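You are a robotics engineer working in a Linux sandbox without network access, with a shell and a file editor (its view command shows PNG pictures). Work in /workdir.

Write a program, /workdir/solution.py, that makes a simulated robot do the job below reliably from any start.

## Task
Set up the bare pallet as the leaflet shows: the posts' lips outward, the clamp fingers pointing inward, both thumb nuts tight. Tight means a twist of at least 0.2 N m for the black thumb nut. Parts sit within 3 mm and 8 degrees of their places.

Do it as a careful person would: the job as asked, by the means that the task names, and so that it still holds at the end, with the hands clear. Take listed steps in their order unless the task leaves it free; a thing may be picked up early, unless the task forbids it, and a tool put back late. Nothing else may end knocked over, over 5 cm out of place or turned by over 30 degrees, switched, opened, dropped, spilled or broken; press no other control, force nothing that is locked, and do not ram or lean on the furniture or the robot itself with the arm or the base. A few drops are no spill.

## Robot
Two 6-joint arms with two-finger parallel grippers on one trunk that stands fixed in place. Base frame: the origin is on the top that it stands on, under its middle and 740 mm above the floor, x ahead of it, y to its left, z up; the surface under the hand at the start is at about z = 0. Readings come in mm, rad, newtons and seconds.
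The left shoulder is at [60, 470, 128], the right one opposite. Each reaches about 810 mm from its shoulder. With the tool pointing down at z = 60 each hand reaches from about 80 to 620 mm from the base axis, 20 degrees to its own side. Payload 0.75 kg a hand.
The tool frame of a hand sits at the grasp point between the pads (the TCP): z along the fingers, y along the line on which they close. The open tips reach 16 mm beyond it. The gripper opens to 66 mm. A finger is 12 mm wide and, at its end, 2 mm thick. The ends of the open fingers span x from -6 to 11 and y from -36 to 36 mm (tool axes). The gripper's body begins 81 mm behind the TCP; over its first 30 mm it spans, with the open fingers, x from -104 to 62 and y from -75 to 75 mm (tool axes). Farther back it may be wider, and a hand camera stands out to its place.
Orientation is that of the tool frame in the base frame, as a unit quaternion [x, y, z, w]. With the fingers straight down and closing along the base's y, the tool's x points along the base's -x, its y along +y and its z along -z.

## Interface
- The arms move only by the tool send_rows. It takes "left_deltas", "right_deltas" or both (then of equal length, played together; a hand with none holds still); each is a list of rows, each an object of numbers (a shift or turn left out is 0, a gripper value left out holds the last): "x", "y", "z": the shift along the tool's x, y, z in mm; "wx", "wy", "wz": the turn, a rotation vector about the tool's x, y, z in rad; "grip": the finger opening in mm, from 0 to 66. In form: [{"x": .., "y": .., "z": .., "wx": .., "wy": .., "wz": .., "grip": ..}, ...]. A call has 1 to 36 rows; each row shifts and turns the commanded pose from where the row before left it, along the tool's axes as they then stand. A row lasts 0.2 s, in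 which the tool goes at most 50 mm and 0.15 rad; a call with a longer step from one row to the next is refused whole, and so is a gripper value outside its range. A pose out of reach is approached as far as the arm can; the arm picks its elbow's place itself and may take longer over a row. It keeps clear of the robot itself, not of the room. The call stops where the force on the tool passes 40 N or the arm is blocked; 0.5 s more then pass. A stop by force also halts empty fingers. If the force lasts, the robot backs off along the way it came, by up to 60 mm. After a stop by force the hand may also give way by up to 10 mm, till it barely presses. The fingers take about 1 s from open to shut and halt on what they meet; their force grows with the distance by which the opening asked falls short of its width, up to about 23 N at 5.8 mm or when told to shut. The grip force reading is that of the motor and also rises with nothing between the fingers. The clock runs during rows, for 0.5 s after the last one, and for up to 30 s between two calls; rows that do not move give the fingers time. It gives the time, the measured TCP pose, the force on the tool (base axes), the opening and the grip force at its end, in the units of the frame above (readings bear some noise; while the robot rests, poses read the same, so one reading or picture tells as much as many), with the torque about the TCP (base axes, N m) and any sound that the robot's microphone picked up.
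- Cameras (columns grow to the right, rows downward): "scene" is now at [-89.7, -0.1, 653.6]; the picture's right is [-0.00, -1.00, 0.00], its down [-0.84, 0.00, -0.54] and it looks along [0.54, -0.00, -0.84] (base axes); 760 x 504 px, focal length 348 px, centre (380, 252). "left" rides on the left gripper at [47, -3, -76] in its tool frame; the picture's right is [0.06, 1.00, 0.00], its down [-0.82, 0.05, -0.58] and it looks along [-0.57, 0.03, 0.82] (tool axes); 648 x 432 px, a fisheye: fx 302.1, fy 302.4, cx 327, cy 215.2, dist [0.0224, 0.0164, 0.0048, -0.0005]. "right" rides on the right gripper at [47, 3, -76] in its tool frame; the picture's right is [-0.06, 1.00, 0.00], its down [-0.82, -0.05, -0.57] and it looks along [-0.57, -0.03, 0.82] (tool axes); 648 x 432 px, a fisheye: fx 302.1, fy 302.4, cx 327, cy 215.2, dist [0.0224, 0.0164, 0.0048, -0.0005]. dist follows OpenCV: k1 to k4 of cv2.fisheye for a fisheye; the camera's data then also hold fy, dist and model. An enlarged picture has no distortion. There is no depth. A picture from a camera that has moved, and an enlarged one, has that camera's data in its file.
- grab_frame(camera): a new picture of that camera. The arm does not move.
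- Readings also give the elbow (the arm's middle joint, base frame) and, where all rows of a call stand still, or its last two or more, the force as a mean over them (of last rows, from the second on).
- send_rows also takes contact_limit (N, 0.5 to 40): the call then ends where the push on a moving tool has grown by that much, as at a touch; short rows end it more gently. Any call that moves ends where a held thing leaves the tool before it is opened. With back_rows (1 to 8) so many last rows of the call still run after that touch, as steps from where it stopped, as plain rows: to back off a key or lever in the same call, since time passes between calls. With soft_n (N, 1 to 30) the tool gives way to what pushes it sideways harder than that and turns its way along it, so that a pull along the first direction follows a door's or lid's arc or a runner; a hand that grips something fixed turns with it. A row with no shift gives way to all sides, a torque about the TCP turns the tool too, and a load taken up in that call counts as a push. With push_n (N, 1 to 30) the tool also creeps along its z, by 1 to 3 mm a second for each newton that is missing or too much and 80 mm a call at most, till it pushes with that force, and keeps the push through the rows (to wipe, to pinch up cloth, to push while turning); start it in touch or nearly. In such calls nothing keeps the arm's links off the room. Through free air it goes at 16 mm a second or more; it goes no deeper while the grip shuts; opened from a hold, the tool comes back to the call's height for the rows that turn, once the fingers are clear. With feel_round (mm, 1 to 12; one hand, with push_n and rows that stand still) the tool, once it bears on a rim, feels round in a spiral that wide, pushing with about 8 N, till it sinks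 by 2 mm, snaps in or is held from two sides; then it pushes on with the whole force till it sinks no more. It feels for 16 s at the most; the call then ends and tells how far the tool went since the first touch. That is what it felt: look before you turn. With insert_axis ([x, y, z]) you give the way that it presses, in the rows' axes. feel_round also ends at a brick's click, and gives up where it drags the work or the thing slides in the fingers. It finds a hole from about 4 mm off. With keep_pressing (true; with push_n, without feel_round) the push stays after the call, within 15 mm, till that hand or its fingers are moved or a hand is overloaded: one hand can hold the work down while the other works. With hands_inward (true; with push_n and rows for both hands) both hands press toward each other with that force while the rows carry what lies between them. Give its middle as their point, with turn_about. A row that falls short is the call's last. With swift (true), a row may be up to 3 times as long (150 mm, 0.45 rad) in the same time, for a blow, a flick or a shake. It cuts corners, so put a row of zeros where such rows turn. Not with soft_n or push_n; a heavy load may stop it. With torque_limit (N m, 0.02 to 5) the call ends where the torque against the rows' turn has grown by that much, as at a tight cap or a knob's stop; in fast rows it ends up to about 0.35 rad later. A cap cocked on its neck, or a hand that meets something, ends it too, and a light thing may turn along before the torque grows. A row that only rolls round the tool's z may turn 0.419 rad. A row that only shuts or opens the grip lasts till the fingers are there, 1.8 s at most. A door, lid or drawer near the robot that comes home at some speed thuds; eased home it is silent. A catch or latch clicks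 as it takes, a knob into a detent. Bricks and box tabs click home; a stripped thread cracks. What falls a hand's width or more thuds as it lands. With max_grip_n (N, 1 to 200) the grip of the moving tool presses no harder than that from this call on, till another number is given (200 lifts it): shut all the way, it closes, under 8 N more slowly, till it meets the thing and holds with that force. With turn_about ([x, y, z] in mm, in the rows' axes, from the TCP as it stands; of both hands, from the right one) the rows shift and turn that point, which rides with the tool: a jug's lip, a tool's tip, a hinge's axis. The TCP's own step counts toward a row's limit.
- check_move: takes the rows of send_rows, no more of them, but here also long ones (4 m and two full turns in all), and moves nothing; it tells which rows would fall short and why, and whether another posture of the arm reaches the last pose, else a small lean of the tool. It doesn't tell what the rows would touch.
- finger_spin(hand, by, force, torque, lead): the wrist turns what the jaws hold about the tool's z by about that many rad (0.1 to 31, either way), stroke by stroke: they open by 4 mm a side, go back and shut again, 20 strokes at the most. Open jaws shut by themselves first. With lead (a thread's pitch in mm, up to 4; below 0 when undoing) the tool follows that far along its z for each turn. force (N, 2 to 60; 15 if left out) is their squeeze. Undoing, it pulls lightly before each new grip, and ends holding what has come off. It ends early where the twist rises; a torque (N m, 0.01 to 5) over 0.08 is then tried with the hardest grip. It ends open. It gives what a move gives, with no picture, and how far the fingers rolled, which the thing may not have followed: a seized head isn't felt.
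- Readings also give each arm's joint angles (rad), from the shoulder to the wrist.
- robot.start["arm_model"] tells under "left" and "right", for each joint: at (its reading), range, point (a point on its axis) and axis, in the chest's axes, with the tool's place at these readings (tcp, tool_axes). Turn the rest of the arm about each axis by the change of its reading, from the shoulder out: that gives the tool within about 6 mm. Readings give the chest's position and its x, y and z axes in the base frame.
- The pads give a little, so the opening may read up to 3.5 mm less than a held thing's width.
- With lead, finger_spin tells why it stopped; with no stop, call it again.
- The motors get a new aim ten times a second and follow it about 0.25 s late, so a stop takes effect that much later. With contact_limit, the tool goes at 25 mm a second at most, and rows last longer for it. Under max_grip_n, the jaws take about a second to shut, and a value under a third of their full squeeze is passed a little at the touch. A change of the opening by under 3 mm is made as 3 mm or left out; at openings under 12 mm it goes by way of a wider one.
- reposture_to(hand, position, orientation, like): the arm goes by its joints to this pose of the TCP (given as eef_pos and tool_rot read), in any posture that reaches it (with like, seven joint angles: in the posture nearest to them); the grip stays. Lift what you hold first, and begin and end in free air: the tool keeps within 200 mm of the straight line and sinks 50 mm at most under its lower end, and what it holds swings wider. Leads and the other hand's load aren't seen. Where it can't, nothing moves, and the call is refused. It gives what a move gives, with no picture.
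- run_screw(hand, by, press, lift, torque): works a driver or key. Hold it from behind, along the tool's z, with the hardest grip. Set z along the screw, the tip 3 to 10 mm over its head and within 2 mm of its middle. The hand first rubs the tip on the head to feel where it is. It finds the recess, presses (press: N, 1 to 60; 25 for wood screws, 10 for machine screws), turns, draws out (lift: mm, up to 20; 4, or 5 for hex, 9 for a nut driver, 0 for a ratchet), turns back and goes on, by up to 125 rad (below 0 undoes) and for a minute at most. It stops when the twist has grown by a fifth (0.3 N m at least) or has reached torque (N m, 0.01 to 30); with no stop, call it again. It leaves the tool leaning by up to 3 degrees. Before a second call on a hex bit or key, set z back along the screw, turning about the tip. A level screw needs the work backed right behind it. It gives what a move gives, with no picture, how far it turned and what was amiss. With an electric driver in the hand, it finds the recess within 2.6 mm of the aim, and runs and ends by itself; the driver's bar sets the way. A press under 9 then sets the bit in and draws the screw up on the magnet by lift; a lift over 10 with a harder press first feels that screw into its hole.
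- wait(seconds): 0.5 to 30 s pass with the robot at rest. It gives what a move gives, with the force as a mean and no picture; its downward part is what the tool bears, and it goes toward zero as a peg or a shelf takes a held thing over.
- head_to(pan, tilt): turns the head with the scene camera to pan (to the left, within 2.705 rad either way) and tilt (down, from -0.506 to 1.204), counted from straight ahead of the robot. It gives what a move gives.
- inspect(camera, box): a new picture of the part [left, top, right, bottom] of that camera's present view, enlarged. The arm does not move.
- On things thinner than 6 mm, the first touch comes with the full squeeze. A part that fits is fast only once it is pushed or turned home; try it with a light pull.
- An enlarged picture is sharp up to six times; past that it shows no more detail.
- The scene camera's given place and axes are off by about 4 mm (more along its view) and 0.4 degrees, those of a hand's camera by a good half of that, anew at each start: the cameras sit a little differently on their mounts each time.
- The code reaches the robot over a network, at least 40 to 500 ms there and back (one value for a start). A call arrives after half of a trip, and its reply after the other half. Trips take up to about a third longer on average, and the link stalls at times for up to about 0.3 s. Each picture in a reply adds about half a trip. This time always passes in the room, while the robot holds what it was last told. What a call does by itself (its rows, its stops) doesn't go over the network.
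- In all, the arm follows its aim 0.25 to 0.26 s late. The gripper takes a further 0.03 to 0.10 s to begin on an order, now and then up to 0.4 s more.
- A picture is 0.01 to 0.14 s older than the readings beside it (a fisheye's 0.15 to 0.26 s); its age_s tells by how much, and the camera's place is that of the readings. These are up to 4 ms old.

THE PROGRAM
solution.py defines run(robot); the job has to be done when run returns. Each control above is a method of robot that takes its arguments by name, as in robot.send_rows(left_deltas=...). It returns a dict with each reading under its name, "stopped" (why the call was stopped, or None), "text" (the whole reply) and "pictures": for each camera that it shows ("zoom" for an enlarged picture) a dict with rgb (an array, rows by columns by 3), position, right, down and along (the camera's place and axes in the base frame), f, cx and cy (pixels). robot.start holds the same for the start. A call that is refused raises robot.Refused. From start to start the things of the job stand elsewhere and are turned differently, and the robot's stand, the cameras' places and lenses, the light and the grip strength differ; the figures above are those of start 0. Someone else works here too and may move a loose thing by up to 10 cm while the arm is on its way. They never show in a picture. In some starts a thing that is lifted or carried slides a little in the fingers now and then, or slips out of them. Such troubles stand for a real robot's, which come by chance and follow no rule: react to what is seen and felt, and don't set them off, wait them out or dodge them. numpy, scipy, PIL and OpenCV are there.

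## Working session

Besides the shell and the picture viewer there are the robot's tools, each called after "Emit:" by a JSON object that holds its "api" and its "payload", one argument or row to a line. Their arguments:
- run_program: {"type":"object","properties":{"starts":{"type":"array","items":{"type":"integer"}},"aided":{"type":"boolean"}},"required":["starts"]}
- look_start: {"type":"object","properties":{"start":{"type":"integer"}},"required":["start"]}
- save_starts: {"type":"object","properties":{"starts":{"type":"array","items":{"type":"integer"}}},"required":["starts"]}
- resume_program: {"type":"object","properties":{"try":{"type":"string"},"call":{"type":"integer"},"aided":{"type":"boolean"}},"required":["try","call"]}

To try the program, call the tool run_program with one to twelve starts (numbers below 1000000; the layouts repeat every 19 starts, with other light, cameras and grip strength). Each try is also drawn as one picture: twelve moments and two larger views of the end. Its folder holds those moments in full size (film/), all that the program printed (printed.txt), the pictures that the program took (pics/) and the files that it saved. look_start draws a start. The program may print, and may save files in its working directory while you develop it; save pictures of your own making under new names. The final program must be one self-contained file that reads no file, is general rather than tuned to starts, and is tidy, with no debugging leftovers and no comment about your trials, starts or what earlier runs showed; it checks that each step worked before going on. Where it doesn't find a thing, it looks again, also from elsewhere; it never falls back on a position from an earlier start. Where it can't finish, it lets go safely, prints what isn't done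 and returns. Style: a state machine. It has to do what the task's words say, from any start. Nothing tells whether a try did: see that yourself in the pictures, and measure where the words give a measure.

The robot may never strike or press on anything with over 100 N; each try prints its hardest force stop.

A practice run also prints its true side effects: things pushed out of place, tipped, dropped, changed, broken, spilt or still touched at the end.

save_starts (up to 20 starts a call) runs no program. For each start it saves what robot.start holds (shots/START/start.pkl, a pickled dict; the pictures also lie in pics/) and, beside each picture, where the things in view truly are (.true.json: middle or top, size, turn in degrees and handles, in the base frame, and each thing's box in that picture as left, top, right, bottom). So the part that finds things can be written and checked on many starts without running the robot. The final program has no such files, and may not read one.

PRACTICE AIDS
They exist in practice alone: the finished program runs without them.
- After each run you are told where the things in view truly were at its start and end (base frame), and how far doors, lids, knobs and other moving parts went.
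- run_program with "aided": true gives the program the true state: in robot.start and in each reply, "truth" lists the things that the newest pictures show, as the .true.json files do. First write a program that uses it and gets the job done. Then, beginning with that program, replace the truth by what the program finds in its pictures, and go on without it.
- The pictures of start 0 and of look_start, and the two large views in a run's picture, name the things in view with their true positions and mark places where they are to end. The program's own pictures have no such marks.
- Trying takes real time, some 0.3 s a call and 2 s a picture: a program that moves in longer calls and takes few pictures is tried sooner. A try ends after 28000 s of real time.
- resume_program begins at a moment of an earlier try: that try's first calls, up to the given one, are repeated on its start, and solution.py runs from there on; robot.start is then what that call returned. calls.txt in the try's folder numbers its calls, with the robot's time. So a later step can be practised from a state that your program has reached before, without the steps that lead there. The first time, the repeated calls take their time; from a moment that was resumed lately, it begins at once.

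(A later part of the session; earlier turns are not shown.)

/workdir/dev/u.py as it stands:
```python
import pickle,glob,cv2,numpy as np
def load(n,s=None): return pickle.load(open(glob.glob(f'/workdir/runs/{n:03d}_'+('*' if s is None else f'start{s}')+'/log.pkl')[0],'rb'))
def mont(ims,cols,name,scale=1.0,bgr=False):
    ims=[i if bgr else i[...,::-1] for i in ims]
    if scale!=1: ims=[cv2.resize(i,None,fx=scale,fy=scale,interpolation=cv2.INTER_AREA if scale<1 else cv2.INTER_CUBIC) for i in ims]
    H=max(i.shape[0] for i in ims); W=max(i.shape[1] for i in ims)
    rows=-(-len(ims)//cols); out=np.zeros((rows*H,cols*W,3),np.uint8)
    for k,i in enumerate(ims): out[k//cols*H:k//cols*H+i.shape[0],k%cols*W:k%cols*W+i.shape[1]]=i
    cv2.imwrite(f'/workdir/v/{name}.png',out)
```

```bash
cd /workdir; wc -l src/*.py dev/rec.py dev/lib.py; cat dev/mk.sh; cat src/p0_head.py src/p1_shapes.py
```

```text
   97 src/p0_head.py
  264 src/p1_shapes.py
  220 src/p2_vision.py
  293 src/p3_arm.py
  249 src/p4_survey.py
  218 src/p5_plan.py
  479 src/p6_job.py
   38 dev/rec.py
   35 dev/lib.py
 1893 total
#!/bin/bash
# mk.sh file... : library + given dev files -> solution.py
cd /workdir/dev; cat ../src/p[0-9]*.py "$@" > ../solution.py; python3 -m py_compile ../solution.py && wc -l ../solution.py; rm -rf ../__pycache__
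"""Sets up the fixture pallet as its leaflet shows.

The pallet is the reference for everything: the head camera and both arms are calibrated
against its outline and holes, and parts are located by fitting their shapes to edges in the
pictures. A state machine (class Job) takes each part through find, plan, pick, fit and check.
Lengths are in mm and angles in rad; poses are 4 x 4 matrices in the base frame.
"""
import collections
import functools
import math
from dataclasses import dataclass, field
from enum import Enum, auto

import cv2
import numpy as np
from scipy.spatial.transform import Rotation

DEG = math.pi / 180
UP = np.array([0.0, 0.0, 1.0])
norm = np.linalg.norm
inv = np.linalg.inv


# ------------------------------------------------------------------ poses

def rot(vector):
    return Rotation.from_rotvec(np.array(vector, float)).as_matrix()


def rotvec(matrix):
    return Rotation.from_matrix(matrix).as_rotvec()


def rot_x(a):
    c, s = math.cos(a), math.sin(a)
    return np.array([[1.0, 0, 0], [0, c, -s], [0, s, c]])


def rot_y(a):
    c, s = math.cos(a), math.sin(a)
    return np.array([[c, 0, s], [0, 1.0, 0], [-s, 0, c]])


def rot_z(a):
    c, s = math.cos(a), math.sin(a)
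    return np.array([[c, -s, 0], [s, c, 0], [0, 0, 1.0]])


def pose(rotation=None, place=(0, 0, 0)):
    T = np.eye(4)
    T[:3, 3] = place
    if rotation is not None:
        T[:3, :3] = rotation
    return T


def apply(T, points):
    return np.asarray(points, float) @ T[:3, :3].T + T[:3, 3]


def shifted(T, by):
    return pose(T[:3, :3], T[:3, 3] + by)


def lifted(T, height):
    return shifted(T, UP * height)


def displaced(T, twist, pivot):
    """T turned by twist[:3] about the pivot, then shifted by twist[3:]."""
    R = rot(twist[:3])
    return pose(R @ T[:3, :3], R @ (T[:3, 3] - pivot) + pivot + twist[3:])


def twist_between(A, B, pivot):
    """The twist about the pivot that takes pose A to pose B."""
    D = B @ inv(A)
    return np.r_[rotvec(D[:3, :3]), apply(D, pivot) - pivot]


def unit(v):
    return v / (norm(v, axis=-1, keepdims=True) + 1e-12)


def angle_between(a, b):
    return math.acos(np.clip(unit(a) @ unit(b), -1, 1))


def wrapped(a):
    return (a + math.pi) % (2 * math.pi) - math.pi


def spread(turn, shift):
    """Covariance of a twist from standard deviations (one number or three for each half)."""
    return np.diag(np.r_[np.broadcast_to(turn, 3), np.broadcast_to(shift, 3)] ** 2.0)


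# ------------------------------------------------------------------ shapes

GREY = np.full(3, 1 / 3)
CONTRAST = {                      # weights of R, G, B under which a material stands out
    'blue': np.array([-0.8, -0.2, 1.0]), 'green': np.array([-0.8, 1.3, -0.5]),
    'red': np.array([0.8, -0.4, -0.4]), 'brass': np.array([0.8, 0.2, -1.0]),
    'black': -GREY, 'slate': -GREY, 'white': GREY, 'metal': None}
COLOURS = ('blue', 'green', 'red', 'brass')


def along(a, b, step):
    """Evenly spaced points on a straight edge, and its direction."""
    n = max(1, round(norm(b - a) / step))
    return a + np.outer((np.arange(n) + 0.5) / n, b - a), np.tile(unit(b - a), (n, 1))


def ring(radius, z, centre=(0, 0), sides=40):
    a = np.arange(sides) * 2 * math.pi / sides
    return np.c_[centre[0] + radius * np.cos(a), centre[1] + radius * np.sin(a), np.full(sides, z)]


def oblong(x0, x1, y0, y1, z):
    return np.array([[x0, y0, z], [x1, y0, z], [x1, y1, z], [x0, y1, z]], float)


class Solid:
    """A convex piece between two anticlockwise outlines, with samples of its edges."""

    def __init__(self, low, high, material, step=2.0):
        self.material, self.corners, self.count = material, np.vstack([low, high]), len(low)
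        sides = unit(np.cross(np.roll(low, -1, 0) - low, high - low))
        self.normals = np.vstack([sides, UP, -UP])
        self.offsets = np.r_[(sides * low).sum(1), high[0, 2], -low[0, 2]]
        self.middle = self.corners.mean(0)
        self.radius = norm(self.corners - self.middle, axis=1).max()
        self.round = self.count > 8
        rows = []
        for i in range(self.count):
            j = (i + 1) % self.count
            for a, b, other, sharp in ((low[i], low[j], -UP, 1), (high[i], high[j], UP, 1),
                                       (low[i], high[i], sides[i - 1], not self.round)):
                points, tangents = along(a, b, step)
                rows.append(np.c_[points, tangents, np.tile(np.r_[sides[i], other, sharp], (len(points), 1))])
        self.samples = np.vstack(rows)

    def crossed(self, eye, points, grow=0.0):
        """Where the rays from the eye through the points enter this piece (1 at the point; else inf)."""
        rays = points - eye
        entry = np.full(len(points), np.inf)
        near = norm(np.cross(unit(rays), self.middle - eye), axis=1) < self.radius + 2 * abs(grow)
        if near.any():
            slope = rays[near] @ self.normals.T
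            slope[abs(slope) < 1e-9] = 1e-9
            at = (self.offsets + grow - self.normals @ eye) / slope
            first = np.where(slope < 0, at, 0).max(1)
            last = np.where(slope > 0, at, np.inf).min(1)
            entry[near] = np.where(first < last, first, np.inf)
        return entry

    def distance(self, points):
        """About how far the points lie outside the piece (negative inside)."""
        depth = points @ self.normals.T - self.offsets
        if self.round:
            depth = np.c_[depth[:, :-2].max(1), depth[:, -2:]]
        return norm(np.maximum(depth, 0), axis=1) + np.minimum(depth.max(1), 0)


def box(x0, x1, y0, y1, z0, z1, material, step=2.0):
    return Solid(oblong(x0, x1, y0, y1, z0), oblong(x0, x1, y0, y1, z1), material, step)


def drum(radius, z0, z1, material, top=None, centre=(0, 0)):
    return Solid(ring(radius, z0, centre), ring(top or radius, z1, centre), material)


def mark(outline, facing=1, dark_inside=True, step=2.0):
    """Samples of a flat light-to-dark edge: point, tangent, way to the dark side, face normal."""
    rows = []
    for a, b in zip(outline, np.roll(outline, -1, 0)):
        points, tangents = along(a, b, step)
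        dark = np.cross(UP, tangents) * (1 if dark_inside else -1)
        rows.append(np.c_[points, tangents, dark, np.tile(UP * facing, (len(points), 1))])
    return np.vstack(rows)


def bore(radius, z, facing=1, centre=(0, 0)):
    return mark(ring(radius, z, centre, 20), facing)


@dataclass
class Edges:
    """Edge samples in a shape's frame, as seen from one place."""
    points: np.ndarray
    tangents: np.ndarray
    outward: np.ndarray
    weights: np.ndarray           # colour weights under which the picture steps at the edge
    signed: np.ndarray            # whether it must step down going outward
    faint: np.ndarray             # whether the step may be too weak to show

    def __getitem__(self, keep):
        return Edges(*(a[keep] for a in vars(self).values()))

    def __len__(self):
        return len(self.points)


class Shape:
    """Convex pieces and flat marks. Edges of the pieces are used only if they are 'outlined'."""

    def __init__(self, solids, marks=(), outlined=True):
        self.solids, self.outlined = solids, outlined
        self.marks = np.vstack(marks) if len(marks) else np.zeros((0, 12))
        self.corners = np.vstack([s.corners for s in solids])
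        self.middle = (self.corners.min(0) + self.corners.max(0)) / 2
        self.radius = norm(self.corners - self.middle, axis=1).max()

    def distance(self, points):
        return np.min([s.distance(points) for s in self.solids], 0)

    def edges(self, eye):
        m = self.marks[((eye - self.marks[:, :3]) * self.marks[:, 9:]).sum(1) > 0]
        for solid in self.solids:
            m = m[solid.crossed(eye, m[:, :3] + 0.3 * m[:, 9:], 0.05) > 1]
        n = len(m)
        groups = [(m[:, :3], m[:, 3:6], m[:, 6:9], np.tile(GREY, (n, 1)), np.ones(n, bool), np.zeros(n, bool))]
        if self.outlined:
            groups += [self._edges_of(solid, eye) for solid in self.solids]
        return Edges(*(np.concatenate(column) for column in zip(*groups)))

    def _edges_of(self, solid, eye):
        s = solid.samples
        sight = unit(eye - s[:, :3])
        one, two = (sight * s[:, 6:9]).sum(1) > 0, (sight * s[:, 9:12]).sum(1) > 0
        keep = (one != two) | (one & (s[:, 12] > 0))
        s, contour, sight = s[keep], (one != two)[keep], sight[keep]
        points, tangents = s[:, :3], s[:, 3:6]
        across = unit(np.cross(tangents, sight))
        outward = across * np.sign((across * (s[:, 6:9] + s[:, 9:12])).sum(1) + 1e-9)[:, None]
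        own = CONTRAST[solid.material]
        signed = contour & (own is not None)
        weights = np.where(signed[:, None], GREY if own is None else own, GREY)
        seen = np.ones(len(s), bool)
        for other in self.solids:
            if other is solid:
                continue
            gap = (other.crossed(eye, points, -0.05) - 1) * norm(eye - points, axis=1)
            seen &= gap > -0.05
            backed = contour & np.isfinite(other.crossed(eye, points + 0.8 * outward))
            if other.material == solid.material or solid.material == 'metal':
                signed[backed], weights[backed] = False, GREY
            if other.material == solid.material or solid.round:
                inner = other.distance(points + 0.4 * unit(s[:, 6:9] + s[:, 9:12])) < 0.36
                seen &= ~(inner & ~contour)
            if solid.material == 'black' and other.material == 'red':
                weights[backed] = -CONTRAST['red']
        return tuple(a[seen] for a in (points, tangents, outward, weights, signed, ~signed))


def post(height, material):
    return Shape([Solid(oblong(-5, 5, -5, 5, -16), oblong(-7, 7, -7, 7, -14), material),
                  box(-7, 7, -7, 7, -14, 0, material), box(-12.95, 12.95, -12.95, 12.95, 0, height, material),
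                  box(4.1, 12.95, -12.95, 12.95, height, height + 13.9, material)])


PALLET_TOP = 32.0
STUD_TOP, GUIDE_TOP = 62.0, 47.0
STUD_U, STUD_V, GUIDE_V = 5.0, 60.0, 79.0


def pallet_shape():
    """Origin on the top's middle line, x toward the round end."""
    arc = np.linspace(-math.pi / 2, math.pi / 2, 25)
    outline = np.vstack([[[-145, 90, 0], [-145, -90, 0]], np.c_[135 + 90 * np.cos(arc), 90 * np.sin(arc), 0 * arc]])
    solids = [Solid(outline - [0, 0, PALLET_TOP], outline, 'white', 50)]
    marks = [mark(outline, dark_inside=False, step=6), mark(oblong(160.3, 200, -9.9, 9.9, 0), step=4)]
    marks += [bore(6.13, 0, centre=(u, 0)) for u in (-55, 65)]
    for side in (-1, 1):
        solids += [drum(4, 0, STUD_TOP, 'metal', centre=(STUD_U, side * STUD_V)),
                   drum(2.5, 0, GUIDE_TOP, 'metal', centre=(STUD_U, side * GUIDE_V))]
        marks += [bore(4.08, 0, centre=(u, side * 58)) for u in (-60, 60)]
        marks += [mark(oblong(u - 7.3, u + 7.3, side * 52 - 7.3, side * 52 + 7.3, 0), step=2.5) for u in (-120, 115)]
    return Shape(solids, marks, outlined=False)


def finger_piece(side, opening, back, front, step=50.0):
    """A piece of a gripper finger between two sections (x from, x to, inner y, outer y, z)."""
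    def section(x0, x1, inner, outer, z):
        return oblong(x0, x1, *sorted((side * (opening / 2 + inner), side * (opening / 2 + outer))), z)
    return Solid(section(*back), section(*front), 'black', step)


FINGER_END = (-0.9, 9.2, -0.1, 1.7, 16)


def fingertips(opening):
    shape = Shape([finger_piece(side, opening, (-10.1, 13.5, 2.4, 15, -10), FINGER_END, 1.5) for side in (-1, 1)])
    for solid in shape.solids:
        solid.samples = solid.samples[solid.samples[:, 2] > -9] * np.r_[np.ones(12), 0]
    return shape


@functools.lru_cache(maxsize=None)
def _fingers(opening):
    sections = [(-15, 16, 7, 32, -81), (-15, 30, 6, 32, -64), (-17, 24, 4, 30, -44),
                (-10.1, 13.5, 1.5, 15, -10), FINGER_END]
    return Shape([finger_piece(side, opening, *pair) for side in (-1, 1) for pair in zip(sections, sections[1:])])


def fingers(opening):
    """Both gripper fingers in the tool frame."""
    return _fingers(round(opening))


@dataclass(eq=False)
class Kind:
    """A kind of thing. Its frame has z up as it sits on the pallet, and its origin on what bears it."""
    name: str
    shape: Shape
    cue: str                      # the colour by which it is spotted
    rests: tuple                  # directions in its frame that can point down
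    headings: tuple = None        # in its frame, which a hand that takes it can face; None: any
    width: float = 0.0            # between the fingers
    grips: tuple = ()             # points between the fingertips
    entry: float = 16.0           # how far over its seat it comes clear of its hole or stud
    seats: tuple = ()             # its places in the pallet's frame
    wobble: float = 0.0           # what it costs more to stand it on the bench

    @property
    def round(self):
        return self.headings is None


def seats(*places, z=0.0):
    return tuple(pose(rot_z(turn * DEG), (u, v, z)) for u, v, turn in places)


X, Y = np.eye(3)[:2]
SQUARE = (0, 90 * DEG, 180 * DEG, 270 * DEG)
STUDS = ((STUD_U, -STUD_V, 90), (STUD_U, STUD_V, -90))
PALLET = pallet_shape()
LEAFLET = Shape([box(0, 3, -218, 218, z, z + 15, 'white', 300) for z in range(0, 300, 15)])
LEAFLET_LEAN = 30 * DEG
BLOCK_TOP = 22.0
BLOCK = Kind('block', Shape([box(-58, 58, -58, 58, 0, BLOCK_TOP, 'slate', 5)]), 'slate', (-UP,), SQUARE)
PAD = Kind('rest pad', Shape([drum(4.8, -16, -14.5, 'metal', top=6), drum(6, -14.5, 0, 'metal'), drum(14, 0, 18, 'metal'),
                              drum(14, 18, 24, 'black'), drum(14, 24, 26, 'black', top=12)]),
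           'plain', (-UP, X, UP), None, 28, ((0, 0, 13),), seats=seats((-55, 0, 0), (65, 0, 0)), wobble=8)
PIN = Kind('locating pin', Shape([drum(4, -16, 0, 'brass'), drum(7.5, 0, 26, 'brass'), drum(4, 26, 41, 'brass'),
                                  drum(4, 41, 48, 'brass', top=1.5)]),
           'brass', (-UP, X), None, 15, ((0, 0, 14),), seats=seats((-60, -58, 0), (60, 58, 0)), wobble=12)
TALL_POST = Kind('tall post', post(44, 'blue'), 'blue', (-UP, X, -X, Y, -Y), SQUARE, 26, ((0, 0, 22), (0, 0, 32)),
                 seats=seats((-120, -52, 180), (-120, 52, 180)), wobble=4)
SHORT_POST = Kind('short post', post(26, 'green'), 'green', (-UP, X, -X, Y, -Y), SQUARE, 26, ((0, 0, 14),),
                  seats=seats((115, -52, 0), (115, 52, 0)), wobble=2)
SLEEVE = Kind('spacer sleeve', Shape([drum(10, 0, 36, 'metal')], [bore(4.55, 36), bore(4.55, 0, -1)]),
              'plain', (-UP, X), None, 20, ((0, 0, 22),), STUD_TOP, seats(*STUDS))
CLAMP = Kind('clamp finger', Shape([box(-26.85, 32, -10.85, 10.85, 0, 12, 'red'), box(32, 41.5, -10.5, 10.5, 0.6, 11.4, 'black')],
                                   [bore(r, z, facing, (x, 0)) for r, x in ((4.93, 0), (3.5, -19)) for z, facing in ((12, 1), (0, -1))]),
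             'red', (-UP, Y), (0, 180 * DEG), 21.7, ((4, 0, 10),), STUD_TOP - 36, seats(*STUDS, z=36))
NUT = Kind('thumb nut', Shape([drum(8, 0, 3, 'black'), drum(13.9, 3, 15, 'black')], [bore(4.37, 15), bore(4.37, 0, -1)]),
           'plain', (-UP, UP, X), None, 28, ((0, 0, 11.5),), STUD_TOP - 48, seats(*STUDS, z=48))
PARTS = (PAD, PIN, TALL_POST, SHORT_POST, SLEEVE, CLAMP, NUT)      # in the leaflet's order
```

```bash
cd /workdir; cat src/p2_vision.py
```

```text
# ------------------------------------------------------------------ fitting shapes to pictures

class View:
    """A picture with its lens; 'pose' is the best estimate of the camera's pose."""

    def __init__(self, picture):
        self.rgb = picture['rgb']
        u, _, vt = np.linalg.svd(np.array([picture['right'], picture['down'], picture['along']]).T)
        self.read = pose(u @ vt, picture['position'])
        self.pose = self.read
        self.focal = np.array([picture['f'], picture.get('fy', picture['f'])])
        self.centre = np.array([picture['cx'], picture['cy']]) - 0.5
        self.bend = picture.get('dist')
        self.size = np.array(self.rgb.shape[1::-1])
        self.image = cv2.GaussianBlur(self.rgb.astype(np.float32), (0, 0), 0.8)
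        self.blockers = []        # (shape, pose) of the robot's own parts in the picture
        self._slopes = None

    @property
    def eye(self):
        return self.pose[:3, 3]

    def _bent(self, angle):
        a2, k = angle * angle, self.bend
        return 1 + a2 * (k[0] + a2 * (k[1] + a2 * (k[2] + a2 * k[3])))

    def project(self, points):
        p = (np.atleast_2d(points) - self.eye) @ self.pose[:3, :3]
        if self.bend is None:
            return p[:, :2] / np.maximum(p[:, 2:], 1e-3) * self.focal + self.centre
        r = norm(p[:, :2], axis=1) + 1e-9
        angle = np.minimum(np.arctan2(r, p[:, 2]), 1.5)
        return p[:, :2] * (angle * self._bent(angle) / r)[:, None] * self.focal + self.centre

    def rays(self, pixels):
        m = (np.atleast_2d(pixels) - self.centre) / self.focal
        if self.bend is None:
            return unit(np.c_[m, np.ones(len(m))]) @ self.pose[:3, :3].T
        r = norm(m, axis=1) + 1e-9
        angle = r
        for _ in range(10):
            angle = r / self._bent(angle)
        return np.c_[m * (np.sin(angle) / r)[:, None], np.cos(angle)] @ self.pose[:3, :3].T

    def at_height(self, pixels, z):
        rays = self.rays(pixels)
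        return self.eye + rays * ((z - self.eye[2]) / np.minimum(rays[:, 2], -1e-3))[:, None]

    def shows(self, pixels, margin=3):
        inside = ((pixels >= margin) & (pixels < self.size - 1 - margin)).all(-1)
        return inside if self.bend is None else inside & (norm(pixels - self.centre, axis=-1) < 335)

    def scale(self, point):
        """Pixels to a mm at that point."""
        return self.focal[0] / norm(point - self.eye)

    def colours(self, pixels):
        pixels = pixels.astype(np.float32)
        return cv2.remap(self.image, pixels[..., 0], pixels[..., 1], cv2.INTER_CUBIC, borderMode=cv2.BORDER_REPLICATE)

    @property
    def slopes(self):
        if self._slopes is None:
            smooth = cv2.GaussianBlur(self.image, (0, 0), 1.3)
            self._slopes = np.concatenate([cv2.Sobel(smooth, cv2.CV_32F, *d) / 8 for d in ((1, 0), (0, 1))], 2)
        return self._slopes


def stitched(tiles):
    """One view from equally enlarged parts of a picture, with their exposure evened out."""
    corners = np.rint([[tiles[0]['cy'] - tile['cy'], tiles[0]['cx'] - tile['cx']] for tile in tiles]).astype(int)
    rows, columns, _ = tiles[0]['rgb'].shape
    rgb = np.zeros((*(corners.max(0) + [rows, columns]), 3), np.float32)
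    for tile, (y, x) in zip(tiles, corners):
        part = tile['rgb'].astype(np.float32)
        seams = [(rgb[y:y + rows, x - 1], part[:, 0])] if x else []
        seams += [(rgb[y - 1, x:x + columns], part[0])] if y else []
        gain = np.median(np.vstack([(old + 1) / (new + 1) for old, new in seams]), 0) if seams else 1
        rgb[y:y + rows, x:x + columns] = part * gain
    return View({**tiles[0], 'rgb': rgb})


@dataclass
class Fit:
    pose: np.ndarray
    information: np.ndarray       # about the twist round the pivot, from the pictures alone
    share: float                  # of the clear edges that should show, the share that does
    count: int
    total: int
    faint_count: int
    faint_total: int


def visible_edges(shape, T, view, others=()):
    """The shape's edges that the view should show past the other (shape, pose) pairs."""
    edges = shape.edges(apply(inv(T), view.eye))
    points = apply(T, edges.points)
    keep = view.shows(view.project(points))
    dark = edges.signed & (edges.weights.sum(1) < -0.5) | edges.faint
    for other, U in (*others, *view.blockers):
        back = inv(U)
        eye, local = apply(back, view.eye), apply(back, points)
        if not (norm(np.cross(unit(local - eye), other.middle - eye), axis=1) < other.radius + 2).any():
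            continue
        for solid in other.solids:
            if solid.material == 'white':
                keep &= (solid.crossed(eye, local, -1.0) > 1)
                continue
            entry = solid.crossed(eye, local, 0.6)
            keep &= (entry > 1) & ~(dark & np.isfinite(entry) & (solid.material == 'black'))
    return edges[keep]


def outline_in(view, T, edges):
    """Pixels of the edge samples, and the outward normals in the picture."""
    pixels = view.project(apply(T, edges.points))
    tangents = unit(view.project(apply(T, edges.points + 0.2 * edges.tangents)) - pixels)
    normals = np.c_[-tangents[:, 1], tangents[:, 0]]
    outward = view.project(apply(T, edges.points + 0.2 * edges.outward)) - pixels
    return pixels, normals * np.where((normals * outward).sum(1) < 0, -1, 1)[:, None]


def find_steps(view, pixels, normals, edges, reach):
    """How far along each normal the picture steps as that edge should, and whether it does."""
    way = np.arange(-reach - 1.0, reach + 1.01, 0.5)
    profile = (view.colours(pixels[:, None] + way[None, :, None] * normals[:, None]) * edges.weights[:, None]).sum(2)
    step = profile[:, :-2] - profile[:, 2:]
    step = np.where(edges.signed[:, None], step, abs(step))
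    way = way[1:-1]
    peak = np.zeros(step.shape, bool)
    peak[:, 1:-1] = (step[:, 1:-1] >= step[:, :-2]) & (step[:, 1:-1] > step[:, 2:])
    rank = np.sqrt(np.maximum(step, 0)) * peak * np.exp(-0.5 * (way / reach) ** 2)
    best, row = rank.argmax(1).clip(1, len(way) - 2), np.arange(len(pixels))
    before, at, after = (step[row, best + k] for k in (-1, 0, 1))
    offset = way[best] + 0.25 * (before - after) / np.minimum(before - 2 * at + after, -1e-6)
    return offset, np.where(peak[row, best], at, 0)


def pixel_motion(view, points, pivot):
    """How the points' pixels move with a twist about the pivot (n x 2 x 6)."""
    base = view.project(points)
    by_shift = np.stack([(view.project(points + 0.05 * e) - base) / 0.05 for e in np.eye(3)], 2)
    by_turn = np.cross((points - pivot)[:, None], by_shift)
    return np.concatenate([by_turn, by_shift], 2)


def best_shift(view, T, edges, reach):
    """The shift in pixels at which the edges agree best with the picture, and how well (0 to 1)."""
    if len(edges) < 8:
        return np.zeros(2), 0.0
    edges, stride = edges[::max(1, len(edges) // 110)], min(max(1.5, reach / 16), 3.0)
    pixels, normals = outline_in(view, T, edges)
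    way = np.arange(-math.ceil(reach / stride), math.ceil(reach / stride) + 1) * stride
    shifts = np.stack(np.meshgrid(way, way), -1).reshape(-1, 2)
    shifts = shifts[norm(shifts, axis=1) <= reach + stride / 2]
    at = np.rint(pixels[:, None] + shifts).astype(int).clip(0, view.size - 1)
    weights = np.c_[edges.weights * normals[:, :1], edges.weights * normals[:, 1:]].astype(np.float32)
    step = -np.einsum('nsk,nk->ns', view.slopes[at[..., 1], at[..., 0]], weights)
    step = np.where(edges.signed[:, None], step, abs(step))
    worth = np.where(edges.faint, 0.5, 1.0)
    score = worth @ (np.maximum(step, 0) / (abs(step) + np.where(edges.faint, 2.0, 4.0)[:, None])) / worth.sum()
    return shifts[score.argmax()], float(score.max())


def slid(view, T, edges, shift, pivot, covariance):
    """The likeliest pose whose outline lies by that shift from the outline at T."""
    J = pixel_motion(view, apply(T, edges.points.mean(0, keepdims=True)), pivot)[0]
    return displaced(T, covariance @ J.T @ np.linalg.solve(J @ covariance @ J.T + 0.1 * np.eye(2), shift), pivot)


def fit_shape(shape, views, expected, covariance, start=None, others=(), pivot=None, reach=5.0):
    """Fits the shape's pose to the edges in the views, given an expected pose and its spread."""
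    T = expected if start is None else start
    pivot = apply(expected, shape.middle) if pivot is None else pivot
    prior = inv(covariance)
    information, tally = np.zeros((6, 6)), np.zeros((2, 2))
    reaches = [r for r in (12.0, 8.0, 5.0, 3.5) if r <= reach] + [2.5, 2.0, 1.5]
    for index, r in enumerate(reaches):
        if index % 2 == 0:
            visible = [visible_edges(shape, T, view, others) for view in views]
        rows, offsets, trust, tally = [], [], [], np.zeros((2, 2))
        for view, edges in zip(views, visible):
            if not len(edges):
                continue
            pixels, normals = outline_in(view, T, edges)
            offset, step = find_steps(view, pixels, normals, edges, r)
            found = step > np.where(edges.faint, 2.5, 3.5)
            for faint in (0, 1):
                kind = edges.faint == faint
                tally[faint] += (found & kind & (abs(offset) < 1.2)).sum(), kind.sum()
            J = np.einsum('ni,nij->nj', normals, pixel_motion(view, apply(T, edges.points), pivot))
            rows.append(J[found])
            offsets.append(offset[found])
            trust.append((np.minimum(step / 10, 1) * np.where(edges.faint, 0.5, 1.0))[found])
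        if not rows:
            break
        J, offset, trust = np.vstack(rows), np.concatenate(offsets), np.concatenate(trust)
        away, change = twist_between(expected, T, pivot), np.zeros(6)
        for _ in range(4):
            weight = trust / (1 + ((offset - J @ change) / (0.3 * r)) ** 2)
            information = J.T @ (J * weight[:, None])
            change = np.linalg.solve(information + prior, J.T @ (weight * offset) - prior @ away)
        T = displaced(T, change, pivot)
    shares = tally[:, 0] / np.maximum(tally[:, 1], 1)
    return Fit(T, information, shares[0], *tally.ravel())


def search_shape(shape, view, expected, covariance, reach, turns=(0.0,), others=(), pivot=None):
    """Like fit_shape, but first tries shifts of up to 'reach' pixels and turns about the vertical."""
    pivot = apply(expected, shape.middle) if pivot is None else pivot
    best, start = -1.0, expected
    for turn in turns:
        T = displaced(expected, np.r_[0, 0, turn, 0, 0, 0], pivot)
        edges = visible_edges(shape, T, view, others)
        shift, score = best_shift(view, T, edges, reach)
        if score > max(best, 0):
            best, start = score, slid(view, T, edges, shift, pivot, covariance)
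    return fit_shape(shape, [view], expected, covariance, start, others, pivot, np.clip(1.5 * view.scale(apply(start, shape.middle)), 5, 12))
```

```bash
cd /workdir; cat src/p3_arm.py
```

```text
# ------------------------------------------------------------------ the robot

UPPER_ARM, FOREARM, HAND_LENGTH = 305.94, 300.0, 199.7
ELBOW_BEND = math.atan2(60, 300)
EASY_REACH = 595.0                # of the wrist, from the shoulder
JOINTS_LOW = np.array([-2.6, -1.7, ELBOW_BEND + 0.22, -2.6, 0.25, -2.95])
JOINTS_HIGH = np.array([2.6, 1.2, 2.95, 2.6, 2.17, 2.95])
JOINTS_USUAL = np.array([0.8, 0.4, 1.1, 0.0, 1.5, 0.0])
FRICTION = np.array([4.0, 12.0, 8.0, 4.0, 5.0, 4.5]) / 1000     # how far a joint trails its aim
DITHER = np.array([6.0, 15.0, -12.0, 5.0, 7.0, 6.0]) / 1000
SAG = np.array([0.0, 7.0, 0.0, 0.0, 0.0, 0.0]) / 1000           # how far it rests off its aim
WIDE_OPEN = 66.0
BENCH_MIDDLE = np.array([350.0, 0.0, 30.0])
ERROR_SPREAD = np.r_[np.array([0.7, 0.6, 0.7, 2, 2, 2]) * DEG, np.full(6, 0.1 * DEG),
                     np.full(3, 0.2 * DEG), np.full(3, 3.0), np.full(3, 0.25 * DEG), np.full(3, 1.5)]


class Trouble(Exception):
    """A step did not work out."""


class Stopped(Trouble):
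    """A move ended early, or was refused."""


class Rig:
    """The link to the robot, with its latest readings."""

    def __init__(self, robot):
        self.robot, self.readings = robot, dict(robot.start)
        self.arms = [Arm(self, 'left'), Arm(self, 'right')]

    def call(self, control, **arguments):
        try:
            reply = getattr(self.robot, control)(**arguments)
        except self.robot.Refused as refusal:
            raise Stopped(f'{control} was refused: {refusal}') from refusal
        self.readings.update(reply)
        return reply

    def picture(self, camera, window=None):
        if window is None:
            return View(self.call('grab_frame', camera=camera)['pictures'][camera])
        return View(self.call('inspect', camera=camera, box=[round(float(b)) for b in window])['pictures']['zoom'])

    def panorama(self, fine=False):
        """One large picture of the bench, put together from enlarged parts of the head camera's view."""
        width, lefts, tops = (190, (0, 190, 380, 570), (63, 189, 315)) if fine else (285, (0, 237, 474), (63, 252))
        tiles = [self.call('inspect', camera='scene', box=[x, y, x + width, y + width * 504 // 760])['pictures']['zoom']
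                 for y in tops for x in lefts]
        return stitched(tiles)


class Arm:
    """One arm: its kinematics, what is known of its errors, and its moves.

    Joints are given as the motors read them. The errors (joint offsets and gains, a shift of the
    base and one of the hand) turn them into the hand's true pose; a Kalman filter learns them.
    """

    def __init__(self, rig, name):
        self.rig, self.name = rig, name
        self.side = 1 if name == 'left' else -1
        self.shoulder = np.add(rig.readings['chest position'], rig.readings['arm_model'][name]['point'][1])
        self.errors, self.doubt = np.zeros(24), np.diag(ERROR_SPREAD ** 2)
        self.lens = rig.picture(name)
        self.joints = self.inverse(self.read_pose())
        self.aim = self.forward(self.joints - SAG)
        self.read_mount = self.mount = inv(self.read_pose()) @ self.lens.read
        self.settled = False

    def reading(self, what):
        return self.rig.readings[f'{self.name}_{what}']

    def read_pose(self):
        return pose(Rotation.from_quat(self.reading('tool_rot')).as_matrix(), self.reading('eef_pos'))

    @property
    def opening(self):
        return self.reading('opening')

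    # ---- kinematics

    def elbow(self, q):
        return self.shoulder + rot_z(-self.side * q[0]) @ rot_y(q[1] + ELBOW_BEND)[:, 2] * UPPER_ARM

    def forward(self, q):
        R = rot_z(-self.side * q[0]) @ rot_y(q[1] + q[2])
        wrist = self.elbow(q) + R[:, 2] * FOREARM
        R = R @ rot_z(-self.side * q[3]) @ rot_y(q[4]) @ rot_z(-self.side * q[5])
        return pose(R, wrist + R[:, 2] * HAND_LENGTH)

    def inverse(self, T):
        """The joints for one pose or for a stack of poses. Out of reach, the elbow comes out straight."""
        x, y, z = (T[..., :3, 3] - HAND_LENGTH * T[..., :3, 2] - self.shoulder).T
        heading = np.arctan2(y, x)
        bend = np.arccos(np.clip((x * x + y * y + z * z - UPPER_ARM ** 2 - FOREARM ** 2) / (2 * UPPER_ARM * FOREARM), -1, 1))
        lean = np.arctan2(np.hypot(x, y), z) - np.arctan2(FOREARM * np.sin(bend), UPPER_ARM + FOREARM * np.cos(bend))
        M = np.swapaxes(Rotation.from_euler('ZY', np.stack([heading, lean + bend], -1)).as_matrix(), -1, -2) @ T[..., :3, :3]
        return np.stack([-self.side * heading, lean - ELBOW_BEND, bend + ELBOW_BEND,
                         -self.side * np.arctan2(M[..., 1, 2], M[..., 0, 2]), np.arccos(np.clip(M[..., 2, 2], -1, 1)),
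                         -self.side * np.arctan2(M[..., 2, 1], -M[..., 2, 0])], -1)

    def pose_at(self, q, errors=None):
        e = self.errors if errors is None else errors
        T = self.forward(q + e[:6] + e[6:12] * (q - JOINTS_USUAL)) @ pose(rot(e[18:21]), e[21:])
        return displaced(T, e[12:18], BENCH_MIDDLE)

    def joints_for(self, T):
        e = self.errors
        q = self.inverse(inv(displaced(np.eye(4), e[12:18], BENCH_MIDDLE)) @ T @ inv(pose(rot(e[18:21]), e[21:])))
        q = (q - e[:6] + e[6:12] * JOINTS_USUAL) / (1 + e[6:12])
        q[..., 5] = wrapped(q[..., 5])
        return q

    def raised(self, T, height):
        """The pose (or stack of poses) so much higher, drawn toward the shoulder where that is out of reach."""
        T = T.copy()
        T[..., 2, 3] += height
        wrist = T[..., :3, 3] - HAND_LENGTH * T[..., :3, 2] - self.shoulder
        share = np.sqrt(np.maximum(EASY_REACH ** 2 - wrist[..., 2:] ** 2, 0)) / norm(wrist[..., :2], axis=-1, keepdims=True)
        T[..., :2, 3] -= wrist[..., :2] * np.maximum(1 - share, 0)
        return T

    @property
    def pose(self):
        return self.pose_at(self.joints)

    # ---- seeing

    def look(self, at=None, span=0.0):
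        """A picture from the hand's camera; with 'at', an enlarged one of 'span' mm round that point."""
        window = None
        if at is not None:
            self.lens.pose = self.pose @ self.mount
            half = np.clip(self.lens.scale(at) * span / 2, 45, 180)
            middle = self.lens.project(at)[0].clip(half, self.lens.size - half)
            window = np.r_[middle - half, middle + half]
        view = self.rig.picture(self.name, window)
        self._take_joints(self.inverse(view.read @ inv(self.read_mount)))
        self.place_view(view)
        return view

    def place_view(self, view):
        view.pose = self.pose @ self.mount
        view.blockers = [(fingers(self.opening + 2), self.pose)]

    def _take_joints(self, q):
        self.joints = q
        if self.settled:
            self.aim = self.forward(q - SAG)

    def find_fingertips(self):
        """Learns where the camera sits on the hand from the open fingers' outline."""
        view = self.look(apply(self.pose, [0, 0, 5]), 82)
        view.pose, view.blockers = self.read_mount, []
        shape, loose = fingertips(self.opening), spread(0.01 * DEG, 3.0)
        fit = search_shape(shape, view, np.eye(4), loose, 50)
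        fit = fit_shape(shape, [view], np.eye(4), loose, fit.pose, reach=12)
        if fit.share > 0.6:
            self.mount = inv(fit.pose) @ self.read_mount
        return fit.share > 0.6

    def sensitivity(self):
        """How the hand's twist about its grasp point depends on each of the errors."""
        T, steps = self.pose, np.diag(ERROR_SPREAD / 100)
        return np.stack([twist_between(T, self.pose_at(self.joints, self.errors + step), T[:3, 3]) / step.sum()
                         for step in steps], 1)

    def calibrate(self, view, pallet, others):
        """Learns from where the pallet shows in the view. Tells whether it showed clearly."""
        for _ in range(3):
            H, pivot = self.sensitivity(), self.pose[:3, 3]
            expected = H @ self.doubt @ H.T + H[:, :6] @ H[:, :6].T * 0.0005 ** 2 + spread(0.04 * DEG, 0.2)
            turn, shift = (math.sqrt(np.trace(part)) for part in (expected[:3, :3], expected[3:, 3:]))
            start, rough = pallet, shift > 4
            if rough:
                turns = np.linspace(-2, 2, 7) * turn / 1.7
                start = search_shape(PALLET, view, pallet, expected, 35, turns, others, pivot).pose
            reach = 12 if rough else 4 + shift * view.scale(pivot)
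            fit = fit_shape(PALLET, [view], pallet, 4 * expected, start, others, pivot, reach)
            twist = twist_between(fit.pose, pallet, pivot)
            surprise = twist @ np.linalg.solve(expected, twist)
            if fit.count < (120 if rough else 25) or fit.share < 0.62 or surprise > 150:
                return False
            self.errors = self.errors + self.doubt @ H.T @ np.linalg.solve(expected, twist)
            if norm(twist[:3]) < 0.7 * DEG:
                break
            self.place_view(view)
        weight = 4 * fit.information @ inv(expected @ (4 * fit.information) + np.eye(6))
        self.doubt = self.doubt - self.doubt @ H.T @ weight @ H @ self.doubt
        self._take_joints(self.joints_for(pallet @ inv(fit.pose) @ view.pose @ inv(self.mount)))
        self.place_view(view)
        return True

    # ---- moving

    def _rows(self, aims):
        rows = []
        for aim in aims:
            step = inv(self.aim) @ aim
            turn = rotvec(step[:3, :3])
            count = 1 + int(max(norm(step[:3, 3]) / 49, norm(turn) / 0.148))
            for k in range(count):
                shift = rot(-turn * k / count) @ step[:3, 3] / count
                rows.append(dict(zip(('x', 'y', 'z', 'wx', 'wy', 'wz'), np.r_[shift, turn / count].tolist())))
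            self.aim = aim
        return rows

    def use(self, control, **arguments):
        """Calls a control that moves this arm by its own rules."""
        try:
            return self.rig.call(control, **arguments)
        finally:
            self.aim, self.settled = self.read_pose(), False
            self.joints = self.inverse(self.aim)

    def send(self, path, grip=None, **options):
        """Plays the joint aims of the path, one a row."""
        rows = self._rows([self.forward(q - SAG) for q in path])
        if grip is not None:
            rows[0]['grip'] = float(grip)
        aim = self.aim
        for first in range(0, len(rows), 36):
            reply = self.use('send_rows', **{f'{self.name}_deltas': rows[first:first + 36]}, **options)
            if reply['stopped']:
                raise Stopped(reply['stopped'])
        self.aim = aim
        self.doubt[:6, :6] += np.eye(6) * (0.015 * DEG) ** 2
        return reply

    def joint_line(self, a, b, pace):
        """Joints from a to b, easing in and out, at up to 'pace' mm a row."""
        probes = [self.forward(a + (b - a) * k / 4) for k in range(5)]
        length = max(max(norm(B[:3, 3] - A[:3, 3]) / pace, norm(rotvec(A[:3, :3].T @ B[:3, :3])) / 0.14)
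                     for A, B in zip(probes, probes[1:]))
        share = np.linspace(0, 1, 3 + int(5 * length))[1:]
        return list(a + np.outer(share - 0.25 * np.sin(2 * math.pi * share) / (2 * math.pi), b - a))

    def straight_line(self, a, T, pace):
        """Joints that take the hand straight from where joints a put it to T."""
        A = self.pose_at(a)
        twist = twist_between(A, T, A[:3, 3])
        count = 1 + int(max(norm(twist[3:]) / pace, norm(twist[:3]) / (0.006 * pace)))
        return [self.joints_for(displaced(A, twist * (k + 1) / count, A[:3, 3])) for k in range(count)]

    def follow(self, path, dither=0.0, grip=None, **options):
        """Follows the joints of the path, leading each by its friction.

        With dither, the joints then swing ever less about the last place, which frees them from
        their friction and leaves the hand there within a fraction of a millimetre.
        """
        steps = np.diff([self.joints, *path], axis=0)
        aims = [q + FRICTION * np.tanh(step / 0.001) for q, step in zip(path, steps)]
        if dither:
            sizes = np.linspace(dither, 0.4, 6 + 2 * round(2 * dither))
            aims += [path[-1] + DITHER * size * (-1) ** k for k, size in enumerate(sizes)] + [path[-1]]
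        reply = self.send(aims + aims[-1:] * (2 if dither else 3), grip, **options)
        if dither:
            self.settled = True
            self._take_joints(self.joints)
        return reply

    def glide(self, T, pace=12.0, dither=0.0, grip=None, **options):
        return self.follow(self.straight_line(self.joints, T, pace), dither, grip, **options)

    def set_grip(self, opening, **options):
        aim, settled = self.aim, self.settled
        reply = self.use('send_rows', **{f'{self.name}_deltas': [{'grip': float(opening)}]}, **options)
        if not reply['stopped']:
            self.aim, self.settled = aim, settled
        return reply

    def relax(self):
        """Makes the present pose the commanded one, so that the hand does not spring when it lets go."""
        self.use('reposture_to', hand=self.name, position=self.reading('eef_pos'), orientation=self.reading('tool_rot'),
                 like=self.reading('joint angles'))

    def press_down(self, rows, force, **options):
        """Lets the hand creep straight down till it pushes with that force."""
        way = -self.pose[2, :3]
        return self.use('send_rows', **{f'{self.name}_deltas': [{}] * min(rows, 36)}, push_n=force, insert_axis=way.tolist(), **options)

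    def roll(self, by, step, **options):
        """Turns the last joint alone by that angle about the tool's z, and holds still for a row."""
        count = 1 + int(abs(by) / step)
        aim = self.aim @ pose(rot_z(by))
        reply = self.use('send_rows', **{f'{self.name}_deltas': [{'wz': by / count}] * count + [{}]}, **options)
        if not reply['stopped']:
            self.aim = aim
        return reply
```

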